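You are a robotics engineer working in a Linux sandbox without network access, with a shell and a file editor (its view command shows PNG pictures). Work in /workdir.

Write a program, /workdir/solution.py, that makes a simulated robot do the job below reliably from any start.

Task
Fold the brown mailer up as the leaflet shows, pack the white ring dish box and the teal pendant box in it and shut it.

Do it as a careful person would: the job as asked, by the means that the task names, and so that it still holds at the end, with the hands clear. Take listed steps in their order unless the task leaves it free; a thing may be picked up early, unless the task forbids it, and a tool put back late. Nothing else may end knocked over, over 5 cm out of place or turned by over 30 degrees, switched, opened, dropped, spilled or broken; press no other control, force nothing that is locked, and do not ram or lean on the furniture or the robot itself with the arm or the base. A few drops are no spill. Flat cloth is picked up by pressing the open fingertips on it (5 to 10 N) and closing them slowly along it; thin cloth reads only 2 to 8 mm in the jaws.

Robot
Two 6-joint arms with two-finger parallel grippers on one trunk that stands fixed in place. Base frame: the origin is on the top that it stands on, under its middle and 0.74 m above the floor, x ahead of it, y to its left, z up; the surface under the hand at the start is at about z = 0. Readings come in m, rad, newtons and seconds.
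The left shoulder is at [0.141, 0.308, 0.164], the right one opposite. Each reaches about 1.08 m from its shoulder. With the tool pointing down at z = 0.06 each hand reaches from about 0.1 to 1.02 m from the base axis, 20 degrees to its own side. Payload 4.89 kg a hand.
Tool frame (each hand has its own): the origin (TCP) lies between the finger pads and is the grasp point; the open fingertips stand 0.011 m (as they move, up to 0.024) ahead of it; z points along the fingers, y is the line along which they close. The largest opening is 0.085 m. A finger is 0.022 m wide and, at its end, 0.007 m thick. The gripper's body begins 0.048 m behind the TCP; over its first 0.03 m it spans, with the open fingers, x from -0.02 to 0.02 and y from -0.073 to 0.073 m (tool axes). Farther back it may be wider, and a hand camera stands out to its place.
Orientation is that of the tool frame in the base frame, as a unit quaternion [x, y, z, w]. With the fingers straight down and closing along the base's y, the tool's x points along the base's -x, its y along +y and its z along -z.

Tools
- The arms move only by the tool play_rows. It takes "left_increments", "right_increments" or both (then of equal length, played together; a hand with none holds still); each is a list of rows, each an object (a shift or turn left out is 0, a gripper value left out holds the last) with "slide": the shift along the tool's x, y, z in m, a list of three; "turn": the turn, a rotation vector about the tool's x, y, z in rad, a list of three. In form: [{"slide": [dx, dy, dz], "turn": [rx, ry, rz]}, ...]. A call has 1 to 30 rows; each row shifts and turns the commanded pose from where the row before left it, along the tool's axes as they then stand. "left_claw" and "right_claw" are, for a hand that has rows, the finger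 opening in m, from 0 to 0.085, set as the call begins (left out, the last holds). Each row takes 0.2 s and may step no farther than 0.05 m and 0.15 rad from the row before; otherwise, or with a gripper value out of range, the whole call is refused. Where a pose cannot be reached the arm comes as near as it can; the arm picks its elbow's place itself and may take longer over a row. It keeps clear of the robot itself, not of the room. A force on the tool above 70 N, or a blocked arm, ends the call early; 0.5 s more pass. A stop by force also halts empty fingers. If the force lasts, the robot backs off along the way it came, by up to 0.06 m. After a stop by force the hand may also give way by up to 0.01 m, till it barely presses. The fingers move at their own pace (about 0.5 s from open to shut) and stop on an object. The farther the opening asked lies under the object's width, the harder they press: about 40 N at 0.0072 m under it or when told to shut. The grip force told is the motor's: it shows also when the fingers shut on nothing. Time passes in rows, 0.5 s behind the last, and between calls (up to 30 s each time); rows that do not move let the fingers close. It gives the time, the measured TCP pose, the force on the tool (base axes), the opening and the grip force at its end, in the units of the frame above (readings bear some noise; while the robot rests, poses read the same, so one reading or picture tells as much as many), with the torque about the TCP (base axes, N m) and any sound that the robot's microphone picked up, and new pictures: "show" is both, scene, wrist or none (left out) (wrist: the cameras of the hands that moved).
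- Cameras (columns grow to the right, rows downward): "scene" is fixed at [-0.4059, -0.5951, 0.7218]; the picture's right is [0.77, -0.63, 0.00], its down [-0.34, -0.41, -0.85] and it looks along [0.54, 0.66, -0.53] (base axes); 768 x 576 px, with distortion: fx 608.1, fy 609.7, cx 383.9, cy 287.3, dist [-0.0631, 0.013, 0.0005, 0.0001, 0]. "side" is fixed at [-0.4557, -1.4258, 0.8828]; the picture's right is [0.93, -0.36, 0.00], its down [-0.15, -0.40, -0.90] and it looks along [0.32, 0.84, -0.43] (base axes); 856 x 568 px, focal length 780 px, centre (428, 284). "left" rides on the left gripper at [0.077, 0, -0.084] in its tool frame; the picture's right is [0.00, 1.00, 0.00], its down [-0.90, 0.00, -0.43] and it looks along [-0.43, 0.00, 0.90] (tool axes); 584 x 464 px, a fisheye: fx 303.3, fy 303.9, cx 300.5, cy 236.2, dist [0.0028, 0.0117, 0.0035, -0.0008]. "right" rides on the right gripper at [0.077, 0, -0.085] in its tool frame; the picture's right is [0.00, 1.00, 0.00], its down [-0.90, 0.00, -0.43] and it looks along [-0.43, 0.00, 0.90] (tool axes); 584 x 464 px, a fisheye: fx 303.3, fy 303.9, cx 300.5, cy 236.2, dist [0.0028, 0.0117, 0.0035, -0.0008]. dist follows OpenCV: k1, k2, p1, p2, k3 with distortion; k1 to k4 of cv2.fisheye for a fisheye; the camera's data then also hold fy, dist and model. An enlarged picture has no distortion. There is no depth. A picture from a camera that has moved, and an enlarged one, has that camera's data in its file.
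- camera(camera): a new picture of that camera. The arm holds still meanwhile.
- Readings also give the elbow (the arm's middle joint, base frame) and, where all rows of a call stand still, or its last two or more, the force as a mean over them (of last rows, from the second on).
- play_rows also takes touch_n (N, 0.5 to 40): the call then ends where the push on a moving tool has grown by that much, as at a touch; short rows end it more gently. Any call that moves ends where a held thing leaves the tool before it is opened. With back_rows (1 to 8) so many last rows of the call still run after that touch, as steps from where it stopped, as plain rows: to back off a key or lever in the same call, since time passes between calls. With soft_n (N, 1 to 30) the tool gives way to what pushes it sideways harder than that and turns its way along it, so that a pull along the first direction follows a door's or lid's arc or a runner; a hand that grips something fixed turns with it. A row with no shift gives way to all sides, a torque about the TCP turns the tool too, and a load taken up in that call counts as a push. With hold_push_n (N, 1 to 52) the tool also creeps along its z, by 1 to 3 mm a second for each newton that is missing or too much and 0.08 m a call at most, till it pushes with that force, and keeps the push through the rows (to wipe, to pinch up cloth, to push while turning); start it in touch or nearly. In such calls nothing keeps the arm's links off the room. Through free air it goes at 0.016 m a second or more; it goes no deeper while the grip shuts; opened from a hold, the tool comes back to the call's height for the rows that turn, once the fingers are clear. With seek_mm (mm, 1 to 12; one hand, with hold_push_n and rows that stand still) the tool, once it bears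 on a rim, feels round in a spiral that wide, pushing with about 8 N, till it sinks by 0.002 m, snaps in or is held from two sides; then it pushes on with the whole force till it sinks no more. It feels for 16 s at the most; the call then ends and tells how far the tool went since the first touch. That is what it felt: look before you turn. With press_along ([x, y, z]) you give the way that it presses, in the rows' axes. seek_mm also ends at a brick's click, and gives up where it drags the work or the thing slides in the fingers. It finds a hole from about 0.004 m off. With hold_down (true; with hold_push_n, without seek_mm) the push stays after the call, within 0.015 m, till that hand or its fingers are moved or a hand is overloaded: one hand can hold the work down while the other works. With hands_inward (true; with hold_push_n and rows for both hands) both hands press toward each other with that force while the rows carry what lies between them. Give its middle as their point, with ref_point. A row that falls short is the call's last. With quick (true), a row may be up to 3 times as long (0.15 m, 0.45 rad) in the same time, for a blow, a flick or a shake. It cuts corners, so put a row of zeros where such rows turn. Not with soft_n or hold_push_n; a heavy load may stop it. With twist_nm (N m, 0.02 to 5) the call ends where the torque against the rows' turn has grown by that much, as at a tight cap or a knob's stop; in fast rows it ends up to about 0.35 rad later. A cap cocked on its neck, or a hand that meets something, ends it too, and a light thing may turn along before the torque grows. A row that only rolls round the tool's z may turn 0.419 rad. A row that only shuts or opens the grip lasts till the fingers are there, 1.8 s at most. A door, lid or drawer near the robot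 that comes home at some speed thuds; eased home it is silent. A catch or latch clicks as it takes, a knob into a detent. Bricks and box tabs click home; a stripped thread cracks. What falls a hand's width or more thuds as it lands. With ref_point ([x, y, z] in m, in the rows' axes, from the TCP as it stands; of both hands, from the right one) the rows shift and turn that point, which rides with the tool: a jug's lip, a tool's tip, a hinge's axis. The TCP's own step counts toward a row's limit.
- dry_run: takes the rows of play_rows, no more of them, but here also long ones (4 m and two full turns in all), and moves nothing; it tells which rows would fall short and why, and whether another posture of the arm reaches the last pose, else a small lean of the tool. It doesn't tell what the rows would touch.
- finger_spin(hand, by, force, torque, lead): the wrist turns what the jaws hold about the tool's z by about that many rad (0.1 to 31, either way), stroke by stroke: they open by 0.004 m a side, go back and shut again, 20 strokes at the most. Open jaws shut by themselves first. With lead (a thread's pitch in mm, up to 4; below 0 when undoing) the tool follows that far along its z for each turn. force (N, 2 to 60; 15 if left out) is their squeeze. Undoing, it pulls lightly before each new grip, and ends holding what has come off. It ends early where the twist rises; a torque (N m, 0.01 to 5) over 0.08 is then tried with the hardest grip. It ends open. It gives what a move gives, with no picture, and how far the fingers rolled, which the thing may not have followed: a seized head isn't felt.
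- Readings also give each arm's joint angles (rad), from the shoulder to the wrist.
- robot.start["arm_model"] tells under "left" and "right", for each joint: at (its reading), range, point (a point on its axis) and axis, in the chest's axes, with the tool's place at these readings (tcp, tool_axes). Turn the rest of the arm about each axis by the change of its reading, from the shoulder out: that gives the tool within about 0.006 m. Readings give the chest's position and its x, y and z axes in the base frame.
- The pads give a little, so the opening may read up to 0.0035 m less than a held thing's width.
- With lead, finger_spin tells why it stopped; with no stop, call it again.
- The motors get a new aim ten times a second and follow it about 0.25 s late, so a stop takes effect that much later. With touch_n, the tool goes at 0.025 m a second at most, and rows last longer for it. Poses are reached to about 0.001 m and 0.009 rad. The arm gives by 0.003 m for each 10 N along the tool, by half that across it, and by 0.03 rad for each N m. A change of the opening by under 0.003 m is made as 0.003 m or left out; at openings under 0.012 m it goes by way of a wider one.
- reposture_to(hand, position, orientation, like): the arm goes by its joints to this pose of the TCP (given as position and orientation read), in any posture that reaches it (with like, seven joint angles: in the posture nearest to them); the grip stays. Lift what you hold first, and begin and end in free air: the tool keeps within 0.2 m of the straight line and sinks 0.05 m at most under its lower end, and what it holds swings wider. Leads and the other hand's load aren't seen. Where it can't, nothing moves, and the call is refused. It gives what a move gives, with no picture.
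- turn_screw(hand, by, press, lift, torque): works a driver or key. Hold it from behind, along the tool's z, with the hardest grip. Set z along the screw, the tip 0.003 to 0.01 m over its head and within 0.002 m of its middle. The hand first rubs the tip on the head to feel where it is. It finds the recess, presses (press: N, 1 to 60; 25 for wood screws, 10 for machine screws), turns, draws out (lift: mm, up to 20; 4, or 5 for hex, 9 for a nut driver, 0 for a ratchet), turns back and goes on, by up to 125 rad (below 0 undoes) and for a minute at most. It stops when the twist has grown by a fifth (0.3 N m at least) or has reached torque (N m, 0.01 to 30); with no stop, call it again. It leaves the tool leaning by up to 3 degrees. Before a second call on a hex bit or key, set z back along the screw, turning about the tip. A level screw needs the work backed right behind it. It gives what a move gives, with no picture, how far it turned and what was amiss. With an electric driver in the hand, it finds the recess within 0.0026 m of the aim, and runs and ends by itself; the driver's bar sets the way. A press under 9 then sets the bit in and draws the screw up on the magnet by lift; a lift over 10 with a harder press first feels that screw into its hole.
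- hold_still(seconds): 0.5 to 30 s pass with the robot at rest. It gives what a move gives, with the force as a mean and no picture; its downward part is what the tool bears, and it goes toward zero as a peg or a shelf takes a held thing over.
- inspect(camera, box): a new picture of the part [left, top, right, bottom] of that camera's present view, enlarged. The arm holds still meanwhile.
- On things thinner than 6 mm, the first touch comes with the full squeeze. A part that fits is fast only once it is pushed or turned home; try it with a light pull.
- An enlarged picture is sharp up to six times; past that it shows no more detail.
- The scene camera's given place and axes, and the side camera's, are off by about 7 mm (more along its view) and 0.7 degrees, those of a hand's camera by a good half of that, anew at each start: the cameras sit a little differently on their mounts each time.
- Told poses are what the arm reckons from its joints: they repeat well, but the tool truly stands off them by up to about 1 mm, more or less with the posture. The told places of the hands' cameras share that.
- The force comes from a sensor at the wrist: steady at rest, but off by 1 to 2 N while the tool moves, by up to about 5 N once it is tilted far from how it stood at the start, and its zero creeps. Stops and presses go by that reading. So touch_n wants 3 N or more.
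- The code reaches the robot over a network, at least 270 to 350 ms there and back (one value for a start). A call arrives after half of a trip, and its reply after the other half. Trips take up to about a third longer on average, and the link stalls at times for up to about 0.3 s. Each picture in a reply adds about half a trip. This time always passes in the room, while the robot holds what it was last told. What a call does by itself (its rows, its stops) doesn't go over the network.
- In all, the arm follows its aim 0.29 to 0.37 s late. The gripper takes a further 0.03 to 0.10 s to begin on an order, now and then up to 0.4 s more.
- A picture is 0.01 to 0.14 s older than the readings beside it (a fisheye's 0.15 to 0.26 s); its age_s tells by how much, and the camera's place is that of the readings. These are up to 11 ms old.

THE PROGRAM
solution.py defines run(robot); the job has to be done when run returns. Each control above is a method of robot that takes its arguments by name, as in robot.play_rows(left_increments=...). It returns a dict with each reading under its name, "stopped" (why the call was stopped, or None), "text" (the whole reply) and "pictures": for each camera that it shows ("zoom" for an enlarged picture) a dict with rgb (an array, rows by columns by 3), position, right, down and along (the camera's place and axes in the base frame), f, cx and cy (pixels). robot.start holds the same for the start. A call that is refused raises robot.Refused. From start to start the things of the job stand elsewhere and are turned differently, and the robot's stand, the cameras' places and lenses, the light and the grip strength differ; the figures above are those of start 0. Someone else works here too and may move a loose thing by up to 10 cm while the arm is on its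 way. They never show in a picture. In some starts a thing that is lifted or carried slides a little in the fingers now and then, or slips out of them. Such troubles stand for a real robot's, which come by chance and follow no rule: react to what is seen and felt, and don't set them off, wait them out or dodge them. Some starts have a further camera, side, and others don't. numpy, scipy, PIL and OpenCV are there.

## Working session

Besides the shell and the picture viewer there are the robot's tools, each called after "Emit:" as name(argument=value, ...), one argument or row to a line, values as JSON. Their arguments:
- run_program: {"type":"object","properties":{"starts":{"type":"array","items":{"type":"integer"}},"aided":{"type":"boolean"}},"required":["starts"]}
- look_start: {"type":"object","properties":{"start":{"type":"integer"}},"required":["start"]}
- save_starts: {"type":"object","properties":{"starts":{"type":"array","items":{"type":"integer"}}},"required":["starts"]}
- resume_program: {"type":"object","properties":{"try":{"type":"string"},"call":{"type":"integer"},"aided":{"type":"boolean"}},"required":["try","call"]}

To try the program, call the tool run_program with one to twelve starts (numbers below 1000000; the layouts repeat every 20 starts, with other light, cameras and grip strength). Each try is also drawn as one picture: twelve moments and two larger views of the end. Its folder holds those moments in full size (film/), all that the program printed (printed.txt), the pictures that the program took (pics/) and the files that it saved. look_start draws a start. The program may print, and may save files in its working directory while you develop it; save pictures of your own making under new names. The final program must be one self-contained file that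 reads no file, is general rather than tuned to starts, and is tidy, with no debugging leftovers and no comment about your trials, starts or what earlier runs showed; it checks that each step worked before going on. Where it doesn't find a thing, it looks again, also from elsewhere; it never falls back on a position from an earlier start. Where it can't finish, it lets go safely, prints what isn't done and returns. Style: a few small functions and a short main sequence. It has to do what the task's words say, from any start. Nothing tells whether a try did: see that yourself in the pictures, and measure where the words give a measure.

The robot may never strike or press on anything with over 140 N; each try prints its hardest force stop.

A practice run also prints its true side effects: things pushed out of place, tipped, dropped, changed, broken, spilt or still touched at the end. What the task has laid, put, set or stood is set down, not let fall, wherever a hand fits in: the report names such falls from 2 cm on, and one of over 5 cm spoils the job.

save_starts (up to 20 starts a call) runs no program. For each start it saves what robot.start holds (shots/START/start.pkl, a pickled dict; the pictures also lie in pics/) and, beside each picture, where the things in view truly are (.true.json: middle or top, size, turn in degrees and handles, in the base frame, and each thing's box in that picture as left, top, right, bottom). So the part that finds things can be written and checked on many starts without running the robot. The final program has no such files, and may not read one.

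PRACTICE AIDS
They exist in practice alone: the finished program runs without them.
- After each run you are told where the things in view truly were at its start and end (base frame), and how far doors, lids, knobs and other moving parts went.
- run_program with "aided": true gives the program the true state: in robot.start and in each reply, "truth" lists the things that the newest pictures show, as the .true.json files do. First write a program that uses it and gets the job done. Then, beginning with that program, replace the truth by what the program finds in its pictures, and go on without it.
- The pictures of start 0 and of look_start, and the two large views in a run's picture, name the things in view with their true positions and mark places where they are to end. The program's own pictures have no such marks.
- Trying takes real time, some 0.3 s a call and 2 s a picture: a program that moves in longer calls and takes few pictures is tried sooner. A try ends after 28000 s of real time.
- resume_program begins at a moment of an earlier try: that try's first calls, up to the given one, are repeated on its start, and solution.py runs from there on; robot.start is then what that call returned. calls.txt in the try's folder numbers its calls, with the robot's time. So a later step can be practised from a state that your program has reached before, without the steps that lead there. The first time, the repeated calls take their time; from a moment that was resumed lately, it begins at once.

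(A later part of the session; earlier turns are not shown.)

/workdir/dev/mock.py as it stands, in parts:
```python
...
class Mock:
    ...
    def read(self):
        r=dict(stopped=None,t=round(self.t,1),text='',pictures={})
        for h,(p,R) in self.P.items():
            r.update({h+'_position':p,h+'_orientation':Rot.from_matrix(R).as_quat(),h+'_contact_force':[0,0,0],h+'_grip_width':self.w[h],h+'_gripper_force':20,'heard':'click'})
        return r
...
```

```bash
cd /workdir && sed -n 1,520p solution.py
```

```text
"""Folds a roll-end mailer from its flat blank, packs two boxes in it and shuts it.

One hand holds the card while the other folds, and the hand cameras check each fold against a model of the blank.
Angles are in degrees. Lengths are in m in the base frame and in mm in a thing's own frame. A place is (x, y, yaw),
a pose is (position, rotation matrix).
"""
import re
from collections import namedtuple
from contextlib import suppress
from functools import partial
from itertools import product, starmap, takewhile

import cv2
import numpy as np
from scipy.spatial.distance import cdist
from scipy.spatial.transform import Rotation as Rot

HANDS = ("left", "right")
OTHER = {"left": "right", "right": "left"}
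ARM_BASE = {"left": np.array([0.06, 0.42]), "right": np.array([0.06, -0.42])}
OPEN, CREEP = 0.085, 0.005
BOXES = {"white": (108, 54, 20), "teal": (52, 52, 18)}
UP, DOWN = (0, 0, 1), (0, 0, -1)


class Failed(Exception):
    """A step did not work."""


class Missed(Failed):
    """A box could not be taken, or left the fingers."""


# Angles and poses

def sin(deg):
    return np.sin(np.radians(deg))


def cos(deg):
    return np.cos(np.radians(deg))


def wrap(deg):
    return (deg + 180.0) % 360.0 - 180.0


def bearing(v):
    return np.degrees(np.arctan2(v[1], v[0]))


def rot(x=0.0, y=0.0, z=0.0):
    """Rotation matrix of a rotation vector in degrees."""
    return Rot.from_rotvec([x, y, z], degrees=True).as_matrix()


def tool(heading, lean=(0, 0)):
    """Fingers down, camera toward `heading`, wrist leaning by `lean` degrees along x and y."""
    return rot(-lean[1], lean[0]) @ rot(z=heading) @ np.diag([1.0, -1.0, -1.0])


def heading_and_lean(R):
    up = -R[:, 2]
    lean = up[:2] / max(np.hypot(*up[:2]), 1e-9) * np.degrees(np.arccos(np.clip(up[2], -1, 1)))
    return bearing(rot(-lean[1], lean[0]).T @ R[:, 0]), lean


def tip_ahead(opening):
    """How far the fingertips stand ahead of the TCP at this opening."""
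    return np.sqrt(0.0575**2 - (opening / 2 - 0.0057) ** 2) - 0.0332


def mirrored(hand, x, y, z, heading):
    """A pose of the left hand, or its mirror image for the right."""
    s = 1 if hand == "left" else -1
    return np.array([x, s * y, z]), tool(s * heading)


def resting(hand):
    return mirrored(hand, 0.14, 0.83, 0.33, 180)


def shifted(pose, x=0.0, y=0.0, z=0.0):
    return pose[0] + [x, y, z], pose[1]


class Frame:
    """Millimetre axes on the table: u along the mailer toward the working hand, v toward the lid; side -1 mirrors u."""

    def __init__(self, x, y, yaw, side=1):
        self.place, self.side = np.array([x, y, yaw], float), side
        self.holder, self.worker = HANDS[::side]
        self.origin = np.array([x, y, 0.0])
        self.axes = rot(z=yaw) @ np.diag([side, 1.0, 1.0])

    def point(self, p):
        return self.origin + np.asarray(p, float) @ self.axes.T / 1000

    def pose(self, p, heading, lean=(0, 0), corner=(0, 0), opening=0.0):
        """TCP pose that brings a spot of the fingertips (`corner`, tool x and y in mm) to p."""
        R = self.axes @ tool(heading, lean)
        tip = R @ [corner[0] / 1000, corner[1] / 1000, tip_ahead(opening)]
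        return self.point(p) - tip, R @ np.diag([1.0, self.side, 1.0])

    def at(self, place):
        return Frame(*place, self.side)

    def glide(self, *places, steps=6):
        """Frames on the way through these places."""
        stops = np.array([self.place, *places])
        stops[:, 2] = np.unwrap(stops[:, 2], period=360)
        return [self.at(p) for a, b in zip(stops, stops[1:]) for p in np.linspace(a, b, steps + 1)[1:]]


# Moving the arms

class Arms:
    """Turns lists of poses into rows and keeps track of what was commanded."""

    def __init__(self, robot):
        self.robot, self.last = robot, robot.start
        self.aim = {h: self.pose(h) for h in HANDS}
        self.obstacles, self.loads, self.clicks = {"fixed": POLE}, {}, 0

    def pose(self, hand):
        return np.array(self.last[hand + "_position"], float), Rot.from_quat(self.last[hand + "_orientation"]).as_matrix()

    def force(self, hand):
        return np.array(self.last[hand + "_contact_force"], float)

    def width(self, hand):
        return self.last[hand + "_grip_width"]

    def _steps(self, paths, step, turn):
        now = {h: self.aim[h] for h in paths}
        for i in range(max(map(len, paths.values()))):
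            goal = {h: path[min(i, len(path) - 1)] for h, path in paths.items()}
            shift = {h: goal[h][0] - now[h][0] for h in paths}
            spin = {h: Rot.from_matrix(now[h][1].T @ goal[h][1]).as_rotvec() for h in paths}
            n = int(max(max(np.linalg.norm(shift[h]) / step, np.linalg.norm(spin[h]) / turn) for h in paths) - 1e-6) + 1
            for s in np.arange(1, n + 1) / n:
                yield {h: (now[h][0] + s * shift[h], now[h][1] @ Rot.from_rotvec(s * spin[h]).as_matrix()) for h in paths}
            now = goal

    def _rows(self, hand, poses):
        for p, R in poses:
            (p0, R0), self.aim[hand] = self.aim[hand], (p, R)
            yield {"slide": (R0.T @ (p - p0)).tolist(), "turn": Rot.from_matrix(R0.T @ R).as_rotvec().tolist()}

    def _play(self, batch, options):
        """Plays one call. Gives what went amiss, if anything, and where the hands were meant to be."""
        rows = {h + "_increments": list(self._rows(h, [s[h] for s in batch])) for h in batch[0]}
        self.last, wanted = self.robot.play_rows(**rows, **options), dict(self.aim)
        self.clicks += self.last.get("heard", "").count("click")
        trouble = self.last["stopped"] or "".join(f"{k}: {v}" for k, v in self.last.items() if "out of reach" in k)
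        self.aim.update({h: self.pose(h) for h in HANDS if self.last["stopped"] or f"{h} hand out of reach" in trouble})
        return trouble, wanted

    def go(self, paths, step=0.045, turn=0.145, **options):
        """Moves the hands together through their lists of poses.

        Goes on if card brushes off a pad, if a jolt stops an idle or creeping hand, or if a pose is only just missed."""
        steps, halts = list(self._steps(paths, step, turn)), 0
        while steps:
            batch, steps = steps[:30], steps[30:]
            trouble, wanted = self._play(batch, options)
            if any(abs(1000 * self.width(h) - BOXES[colour][1]) > 4.5 for h, colour in self.loads.items()):
                self.loads = {}
                self.go({h: [self.aim[h] if h in paths else wanted[h]] for h in HANDS})
                raise Missed("a box is not in the fingers")
            if trouble:
                row, halts = int(re.search(r"row (\d+)|$", trouble)[1] or 30), halts + 1
                nearly = float(re.search(r"short by ([\d.]+) m|$", trouble)[1] or 1) < 0.015
                idle = any(f"({h} hand)" in trouble for h in HANDS if h not in paths)
                creeping = "force" in trouble and step <= CREEP
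                if halts > 8 or not (nearly or idle or creeping or "left the tool" in trouble):
                    raise Failed(trouble)
                rest = batch[min(row, len(batch)) - 1 + nearly:] + steps
                steps = list(self._steps({h: [s.get(h, wanted[h]) for s in rest] for h in HANDS}, step, turn))

    def move(self, hand, *poses, claw=None, **options):
        self.go({hand: poses}, **options, **({} if claw is None else {hand + "_claw": float(claw)}))

    def push(self, hand, direction, force):
        """Moves the hand on along a direction, or back, till it pushes with this force."""
        for _ in range(4):
            lack = force + self.force(hand) @ direction
            if abs(lack) > 0.1 * force:
                further = np.multiply(direction, np.clip(lack / 2600, -CREEP, CREEP))
                self.move(hand, shifted(self.aim[hand], *further), step=CREEP)

    def wait(self, seconds):
        self.last = self.robot.hold_still(seconds=seconds)

    def travel(self, hand, goal, *then, height=0.08, claw=None, instead=()):
        """Takes a hand through free air to the goal, or to one given instead, and on through further poses.

        A box is carried as low as may be."""
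        opening = self.width(hand) if claw is None else claw
        other = arm_shape(OTHER[hand], self.aim[OTHER[hand]], self.width(OTHER[hand]))

        def gaps_at(pose):
            return gaps(arm_shape(hand, pose, opening, self.loads.get(hand)), other, *self.obstacles.values())

        ceilings = (height, 0.12, 0.5) if hand in self.loads else (0.5,)
        for ceiling, margin, end in product(ceilings, (0.02, 0.01, 0.003, -0.003), (goal, *instead)):
            way = route(hand, self.aim[hand], end, (height, ceiling), margin, gaps_at)
            if way:
                self.move(hand, *way, *then, claw=claw)
                self.aim[hand] = self.pose(hand)[0], self.aim[hand][1]
                return
        raise Failed(f"there is no clear way for the {hand} hand")

    def rest(self, *hands):
        for hand in hands:
            self.travel(hand, resting(hand), height=0.11)

    def drag(self, hand, poses):
        """Drags card through these poses, once the other hand has made way: to its rest, or else to a nook by the trunk."""
        idle, nook = OTHER[hand], mirrored(OTHER[hand], -0.02, 0.17, 0.14, 60)
        room = np.min([gaps(arm_shape(idle, nook, 0), arm_shape(hand, pose, 0.05), self.obstacles["fixed"]) for pose in poses])
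        self.travel(idle, resting(idle), height=0.11, instead=[nook] if room > 0.01 else [])
        self.move(hand, *poses, step=0.025, turn=0.1)

    def room(self, **hands):
        """The least clearance if hands stood at these poses and openings, and a hand left out at rest."""
        left, right = (arm_shape(h, *hands.get(h, (resting(h), 0))) for h in HANDS)
        return min(*gaps(left, right, self.obstacles["fixed"]), *gaps(right, left, self.obstacles["fixed"]))


# The mailer's blank

CARD = 3.0
BASE_U, BASE_V, WALL, LID, TUCK = 88.3, 52.4, 62.0, 101.8, 55.8
LID_V, TUCK_V = BASE_V + WALL, BASE_V + WALL + LID
TOP_U, INNER_U, EDGE_U, EAR_U, WING_U = 150.4, 157.2, 216.4, 85.0, 77.0


def blank_panels():
    """For each panel: its parent, the way from its crease outward, the crease's distance from the middle, its outline."""
    def whole(half):
        return half + [(-u, v) for u, v in half[::-1]]

    corner = [(46.3 + 25 * cos(a), 247 + 25 * sin(a)) for a in range(0, 91, 18)]
    notch = [(11 * cos(a), -114.2 + 11 * sin(a)) for a in (0, 36, 72)]
    panels = {
        "base": ("table", (0, 1), -BASE_V, whole([(BASE_U, -BASE_V), (BASE_U, BASE_V)])),
        "front": ("base", (0, -1), BASE_V, whole([(85, -BASE_V), (85, -114.2)] + notch)),
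        "back": ("base", (0, 1), BASE_V, whole([(85, BASE_V), (85, LID_V)])),
        "lid": ("back", (0, 1), LID_V, whole([(77, LID_V), (77, TUCK_V)])),
        "tuck": ("lid", (0, 1), TUCK_V, whole([(71.3, TUCK_V)] + corner)),
    }
    ear = [(85, 55.5), (85, 112), (108, 110.7), (133, 96.5), (133, 59), (129.5, 55.5)]
    wing = [(77, 117.5), (85, 118.5), (94, 122), (103, 128), (112, 137), (120, 146.5), (129, 160.5), (129, 191), (77, 209.5)]
    inner = [(INNER_U, 50), (EDGE_U, 48), (EDGE_U, 38), (219.3, 37), (219.3, 19), (EDGE_U, 18)]
    for s, m in ((1, "+"), (-1, "-")):
        for name, parent, crease, outline in (
            ("front ear", "front", EAR_U, [(u, -v) for u, v in ear]),
            ("back ear", "back", EAR_U, ear),
            ("wing", "lid", WING_U, wing),
            ("outer", "base", BASE_U, [(BASE_U, 54), (TOP_U, 54), (TOP_U, -54), (BASE_U, -54)]),
            ("top", "outer" + m, TOP_U, [(TOP_U, 50.3), (INNER_U, 50.3), (INNER_U, -50.3), (TOP_U, -50.3)]),
            ("inner", "top" + m, INNER_U, inner + [(u, -v) for u, v in inner[::-1]]),
        ):
            panels[name + m] = (parent, (s, 0), crease, [(s * u, v) for u, v in outline])
    return panels


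PANELS = blank_panels()


def fold(angles):
    """For each panel, the rotation and shift that carry its flat points to where these crease angles put them."""
    placed = {"table": (np.eye(3), np.zeros(3))}
    for name, (parent, out, crease, _) in PANELS.items():
        turn = rot(*np.array([out[1], -out[0]]) * angles.get(name, 0.0))
        pivot = np.array([out[0] * crease, out[1] * crease, CARD / 2])
        R, t = placed[parent]
        placed[name] = (R @ turn, t + R @ (pivot - turn @ pivot))
    return placed


def spot(angles, panel, u, v):
    """Where these crease angles put a point of a panel's outer face."""
    R, t = fold(angles)[panel]
    return R @ (u, v, 0) + t


# Keeping the arms clear of each other and of the room

def rod(a, b, radius):
    """Spheres (x, y, z, radius) along a line."""
    centres = np.linspace(a, b, 2 + int(np.linalg.norm(np.subtract(a, b)) / radius))
    return np.c_[centres, np.full(len(centres), radius)]


POLE = np.vstack([rod((0, 0, 0.1), (-0.17, 0, 0.9), 0.02), (0, 0, 0.07, 0.052),
                  *(rod((-0.1, y, 0.09), (0.058, y, 0.09), 0.012) for y in (-0.018, 0.018))])
FEET = np.array([(*ARM_BASE[hand], 0.112, 0.115) for hand in HANDS])
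LINKS = ((3, 0.065), (4, 0.07), (9, 0.06), (4, 0.06), (11, 0.042), (5, 0.042), (4, 0.042))
LINK_RADII = np.concatenate([[radius] * count for count, radius in LINKS])
LINK_SHARES = np.vstack([np.linspace(*np.eye(14)[2 * i:2 * i + 2], count) for i, (count, _) in enumerate(LINKS)])
STRIDE = np.array([0.025, 3.5, 0.025, 8, 5, 5])
Shape = namedtuple("Shape", "upper elbow fore hand play")


def arm_shape(hand, pose, opening, load=None):
    """Spheres round the upper arm, the elbow, the forearm and the hand with its load, and the play left in the joints."""
    p, R = pose
    s = 1 if hand == "right" else -1
    shoulder, wrist = np.append(ARM_BASE[hand], 0.164), p - 0.242 * R[:, 2]
    out = (wrist - shoulder)[:2]
    azimuth = bearing(out) - s * np.degrees(np.arcsin(0.134 / max(np.hypot(*out), 0.134)))
    ahead, aside = np.array([cos(azimuth), sin(azimuth), 0]), s * np.array([-sin(azimuth), cos(azimuth), 0])
    axis = s * np.cross(R[:, 2], aside)
    knee = wrist - 0.1 * axis / np.linalg.norm(axis)
    end = knee - 0.127 * aside
    span = np.array([(end - shoulder) @ ahead, end[2] - shoulder[2]])
    reach = np.hypot(*span)
    rise = bearing(span) + np.degrees(np.arccos(min((0.425**2 + reach**2 - 0.392**2) / (0.85 * reach), 1)))
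    elbow = shoulder + 0.425 * (cos(rise) * ahead + [0, 0, sin(rise)])
    ends = [(shoulder - [0, 0, 0.1], shoulder), (shoulder, shoulder + 0.16 * aside),
            (shoulder + 0.138 * aside, elbow + 0.138 * aside), (elbow, elbow + 0.147 * aside),
            (elbow, end), (end - 0.02 * aside, knee), (knee, wrist)]
    links = np.column_stack([LINK_SHARES @ np.vstack(ends), LINK_RADII])
    half = 500 * opening
    parts = np.array([(0, k * y, z, r) for k in (-1, 1) for y, z, r in ((half, 10, 13), (half + 13, -20, 19), (45, -58, 23))]
                     + [(0, 0, z, 39 if z > -140 else 44) for z in range(-85, -266, -30)]
                     + [(82, 0, -101, 23), (-37, 0, -104, 24)]
                     + [(k * (BOXES[load][0] / 2 - 22), 0, 22, 32) for k in (-1, 1) if load]) / 1000
    twist = abs(bearing([-R[:, 0] @ axis, R[:, 1] @ axis]))
    play = min(reach - 0.152, 0.79 - reach, np.hypot(*out) - 0.19, (170 - twist) / 500)
    gripper = np.column_stack([p + parts[:, :3] @ R.T, parts[:, 3]])
    return Shape(links[:16], links[16:20] + (0, 0, 0, 0.03), links[16:], gripper, play)


def gap(a, b):
    return (cdist(a[:, :3], b[:, :3]) - a[:, 3:] - b[:, 3]).min(initial=1)


def gaps(arm, other, *obstacles):
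    """An arm's clearances, in m: in its joints, to itself, to the other arm and to each set of spheres."""
    between = [gap(np.vstack([a.upper, a.elbow, a.fore]), np.vstack([b.fore, b.hand])) - 0.022
               for a, b in ((arm, other), (other, arm))]
    return np.array([arm.play, gap(arm.hand, arm.upper) - 0.008, gap(arm.hand, other.hand), *between,
                     *(gap(np.vstack([arm.fore, arm.hand]), spheres) for spheres in obstacles)])


def polar(hand, pose):
    """Reach, azimuth, height, wrist twist and lean of a pose, seen from the arm's base."""
    p, R = pose
    heading, lean = heading_and_lean(R)
    out = p[:2] - ARM_BASE[hand]
    inward = bearing([0.3, 0] - ARM_BASE[hand])
    azimuth = inward + wrap(bearing(out) - inward)
    offset = np.sign(inward) * np.degrees(np.arcsin(0.134 / max(np.hypot(*out), 0.2)))
    return np.r_[np.hypot(*out), azimuth, p[2], wrap(heading - azimuth + offset - 180) - offset, lean]


def cartesian(hand, polar_pose):
    r, azimuth, z, twist, *lean = polar_pose
    return np.append(ARM_BASE[hand] + [r * cos(azimuth), r * sin(azimuth)], z), tool(twist + azimuth + 180, lean)


def line(a, b, stride=STRIDE):
    return np.linspace(a, b, 2 + int(np.abs((b - a) / stride).max()))[1:]


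def grow(tree, target, free):
    """Extends the tree's nearest branch toward the target as far as the way is free, and gives that branch."""
    branch = tree[cdist([b[-1] / STRIDE for b in tree], [target / STRIDE]).argmin()]
    reached = list(takewhile(free, line(branch[-1], target)))
    tree += [branch + [q] for q in reached[::-4]]
    return branch + reached[-1:]


def straighten(stops, free):
    """Drops or eases the corners of a way wherever it stays free."""
    for pull in (1, 1, 0.5, 1, 0.5, 0.25, 1):
        for k in range(len(stops) - 2, 0, -1):
            q = stops[k] + pull * ((stops[k - 1] + stops[k + 1]) / 2 - stops[k])
            if all(map(free, [*line(stops[k - 1], q), *line(q, stops[k + 1])])):
                stops[k:k + 1] = [q] if pull < 1 else []
    return stops


def route(hand, start, goal, heights, margin, gaps_at):
    """A clear way that keeps within these heights: straight over if possible, else grown at random from both ends."""
    ends = [(pose[0], gaps_at(pose)) for pose in (start, goal)]

    def free(q):
        p, R = cartesian(hand, q)
        floor = min(heights[0], *(end[2] + 2 * np.hypot(*(p - end)[:2]) for end, _ in ends))
        need = np.minimum(*(left - 0.004 + 0.05 * np.linalg.norm(p - end) for end, left in ends)).clip(max=margin)
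        return p[2] > floor - 0.001 and all(gaps_at((p, R)) > need)

    first, last, chance = polar(hand, start), polar(hand, goal), np.random.default_rng(0)
    trees = [[first]], [[last]]
    for i in range(700):
        target = first + (last - first) * chance.random(6) + STRIDE * chance.normal(0, 3, 6) if i > 1 else trees[i][0][0].copy()
        target[2] = chance.uniform(*heights) if i > 1 else max(heights[0], target[2])
        branch = grow(trees[i % 2], target, free)
        mate = grow(trees[1 - i % 2], branch[-1], free)
        if np.allclose(branch[-1], mate[-1]):
            stops = straighten((branch + mate[::-1])[::-1 if i % 2 else 1], free)
            return [cartesian(hand, q) for a, b in zip(stops, stops[1:]) for q in line(a, b, 4 * STRIDE)]
    return None


# Seeing

TABLE_COLOUR = np.float32([1.04, 1.0, 1.39])
REACHES = (24, 16, 10, 6, 4, 3)
CELL = 0.004
GRID = np.stack(np.meshgrid(np.arange(-0.5, 0.8, CELL), np.arange(-1.0, 1.0, CELL), [0.0], indexing="ij"), -1)[:, :, 0]


def grown(mask, by):
    return cv2.distanceTransform(np.uint8(~mask), cv2.DIST_L2, 3) <= by


def bands(mask, width):
    """The strips just inside and just outside a mask's outline."""
    return mask & grown(~mask, width), grown(mask, width) & ~mask


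class Picture:
    """A hand camera's picture, balanced on the colour of the table and sorted by what each pixel shows."""

    def __init__(self, hand, shot, mount):
        self.hand, self.shot, self.mount = hand, shot, mount
        rgb = cv2.GaussianBlur(np.float32(shot["rgb"]), (0, 0), 0.8)
        r, g, b = cv2.split(rgb)
        purple = (b - g) / (g + 20) * (r > 0.85 * g)
        r, g, b = cv2.split(rgb * TABLE_COLOUR / np.median(rgb[purple >= 0.5 * np.percentile(purple, 98)], axis=0))
        self.table = (b > 1.2 * g + 0.03) & (r > 0.88 * g)
        card = (r > 1.28 * b + 0.03) & (r > 1.08 * g)
        teal = (g > 1.25 * r + 0.03) & (b < 1.1 * g)
        white = (g > 0.9) & (abs(r - b) < 0.16 * g) & ~teal
        self.shows, self.known = {"card": card, "teal": teal, "white": white}, self.table | card | teal | white
        box_rim = grown(~self.table & ~card & (g > 0.45), 2), np.maximum(b - g, 0)
        self.rims = {"card": (grown(card, 2), b - 0.66 * r), "teal": box_rim, "white": box_rim}
        self.backdrop = grown(self.table | (g > 0.8) & ~card, 1)

    def edges(self, points):
        """How sharply the brightness changes where these points appear; the cut edges of card stand out most."""
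        brightness = np.log(np.float32(self.shot["rgb"][..., 0]) + 20)
        fine, coarse = (cv2.GaussianBlur(brightness, (0, 0), blur) for blur in (0.7, 1.6))
        return sample(cv2.GaussianBlur(abs(fine - coarse), (0, 0), 1.2) * self.rims["card"][0], self.project(points))

    def ground(self, colour):
        return self.table if colour == "card" else self.table | self.shows["card"]

    def camera(self, error=0.0):
        told, off = np.array([self.shot[k] for k in ("right", "down", "along")]).T, self.mount + error
        return self.shot["position"] + told @ off[:3], told @ Rot.from_rotvec(off[3:]).as_matrix()

    def project(self, points, error=0.0):
        position, axes = self.camera(error)
        d, shot = (points - position) @ axes, self.shot
        radius = np.linalg.norm(d[..., :2], axis=-1, keepdims=True) + 1e-12
        angle = np.arctan2(radius, d[..., 2:])
        bent = angle * np.polyval([*shot["dist"][::-1], 1], np.minimum(angle, 1.3) ** 2)
        return d[..., :2] / radius * bent * (shot["f"], shot["fy"]) + (shot["cx"], shot["cy"])

    def slope(self, points, normals, error):
        """How many pixels each point moves along its normal for a m along the base's axes."""
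        moved = self.project(points[:, None] + 1e-5 * np.eye(3), error) - self.project(points[:, None], error)
        return np.einsum("njk,nk->nj", moved, normals) / 1e-5

    def cover(self, slabs, error=0.0):
        """The pixels that these slabs would cover."""
        mask = np.zeros(self.table.shape, np.uint8)
        for slab in np.split(np.int32(16 * self.project(np.vstack(slabs), error)), np.cumsum([len(s) for s in slabs[:-1]])):
            for share in np.linspace(0, 1, 2 + np.abs(slab[:, 1] - slab[:, 0]).max() // 48):
                cv2.fillPoly(mask, [np.int32(slab[:, 0] + share * (slab[:, 1] - slab[:, 0]))], 1, shift=4)
        return mask > 0

    def outline(self, slabs, colour, reach, error):
        """Matches the slabs' outline to the picture: which points, across which way, and how many pixels off."""
        inside, outside = self.rims[colour]
        pixels = self.project(np.vstack(slabs), error)
        ends = [self.project(np.vstack([np.roll(s[:, 0], k, 0) for s in slabs]), error) for k in (1, -1)]
        normal = (ends[1] - ends[0]) @ [[0, 1], [-1, 0]]
        normal = np.vstack([normal, -normal]) / np.tile(np.linalg.norm(normal, axis=1) + 1e-9, 2)[:, None]
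        index = np.tile(np.arange(len(pixels)), 2)
        face = np.einsum("nfk,nk->nf", pixels[index], normal).argmax(1)
        steps = np.arange(-reach - 2, reach + 3)
        probes = pixels[index, face][:, None] + steps[:, None] * normal[:, None]
        bare = sample(self.cover(slabs, error), probes[:, reach + 4:reach + 6 + reach // 3]).max(1) < 0.5
        profile = sample(outside, probes)
        rise = profile[:, 2:] - profile[:, :-2]
        score = np.minimum(rise[:, 1:-1], 0.15 + 0.2 * rise[:, 1:-1]) * (1 - 0.3 * abs(steps[2:-2]) / reach)
        score *= sample(inside, probes[:, :-4]) * sample(self.backdrop, probes[:, 4:])
        best, rows = score.argmax(1), np.arange(len(score))
        before, peak, after = (rise[rows, best + k] for k in range(3))
        keep = bare & (score.max(1) > 0.09) & (peak >= before) & (peak > after)
        off = best - reach + 0.5 * (after - before) / np.maximum(2 * peak - before - after, 1e-6)
        return (index[keep], face[keep]), normal[keep], off[keep]


def sample(image, pixels):
    return cv2.remap(np.float32(image), np.float32(pixels), None, cv2.INTER_LINEAR)


def slab(corners, thickness, step=6.0):
    """Points round an outline, on the lower and the upper face of a plate."""
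    corners = np.array(corners, float)
    sides = zip(corners, np.roll(corners, -1, 0))
    rim = np.vstack([np.linspace(a, b, int(np.hypot(*(b - a)) / step) + 1, endpoint=False) for a, b in sides])
    return np.stack([np.c_[rim, np.full(len(rim), z)] for z in (0, thickness)], 1)


def oblong(length, near, far):
    return [(-length / 2, near), (length / 2, near), (length / 2, far), (-length / 2, far)]


PLATES = {name: slab(panel[3], CARD) for name, panel in PANELS.items()}
```

```bash
cd /workdir && cat > tmp/undef.py <<'E'
import ast, builtins, symtable, sys
src=open('solution.py').read()
top=symtable.symtable(src,'s','exec')
glob={s.get_name() for s in top.get_symbols() if s.is_assigned() or s.is_imported() or s.is_namespace()}
bad=set(); used=set()
def walk(t):
    for s in t.get_symbols():
        if s.is_referenced() and (s.is_global() or t is top):
            used.add(s.get_name())
            if s.get_name() not in glob and not hasattr(builtins,s.get_name()): bad.add((t.get_name(),s.get_name()))
    for c in t.get_children(): walk(c)
walk(top)
print('undefined',bad); print('unused',glob-used)
E
python tmp/undef.py
```

```text
undefined set()
unused {'_', 'run'}
```

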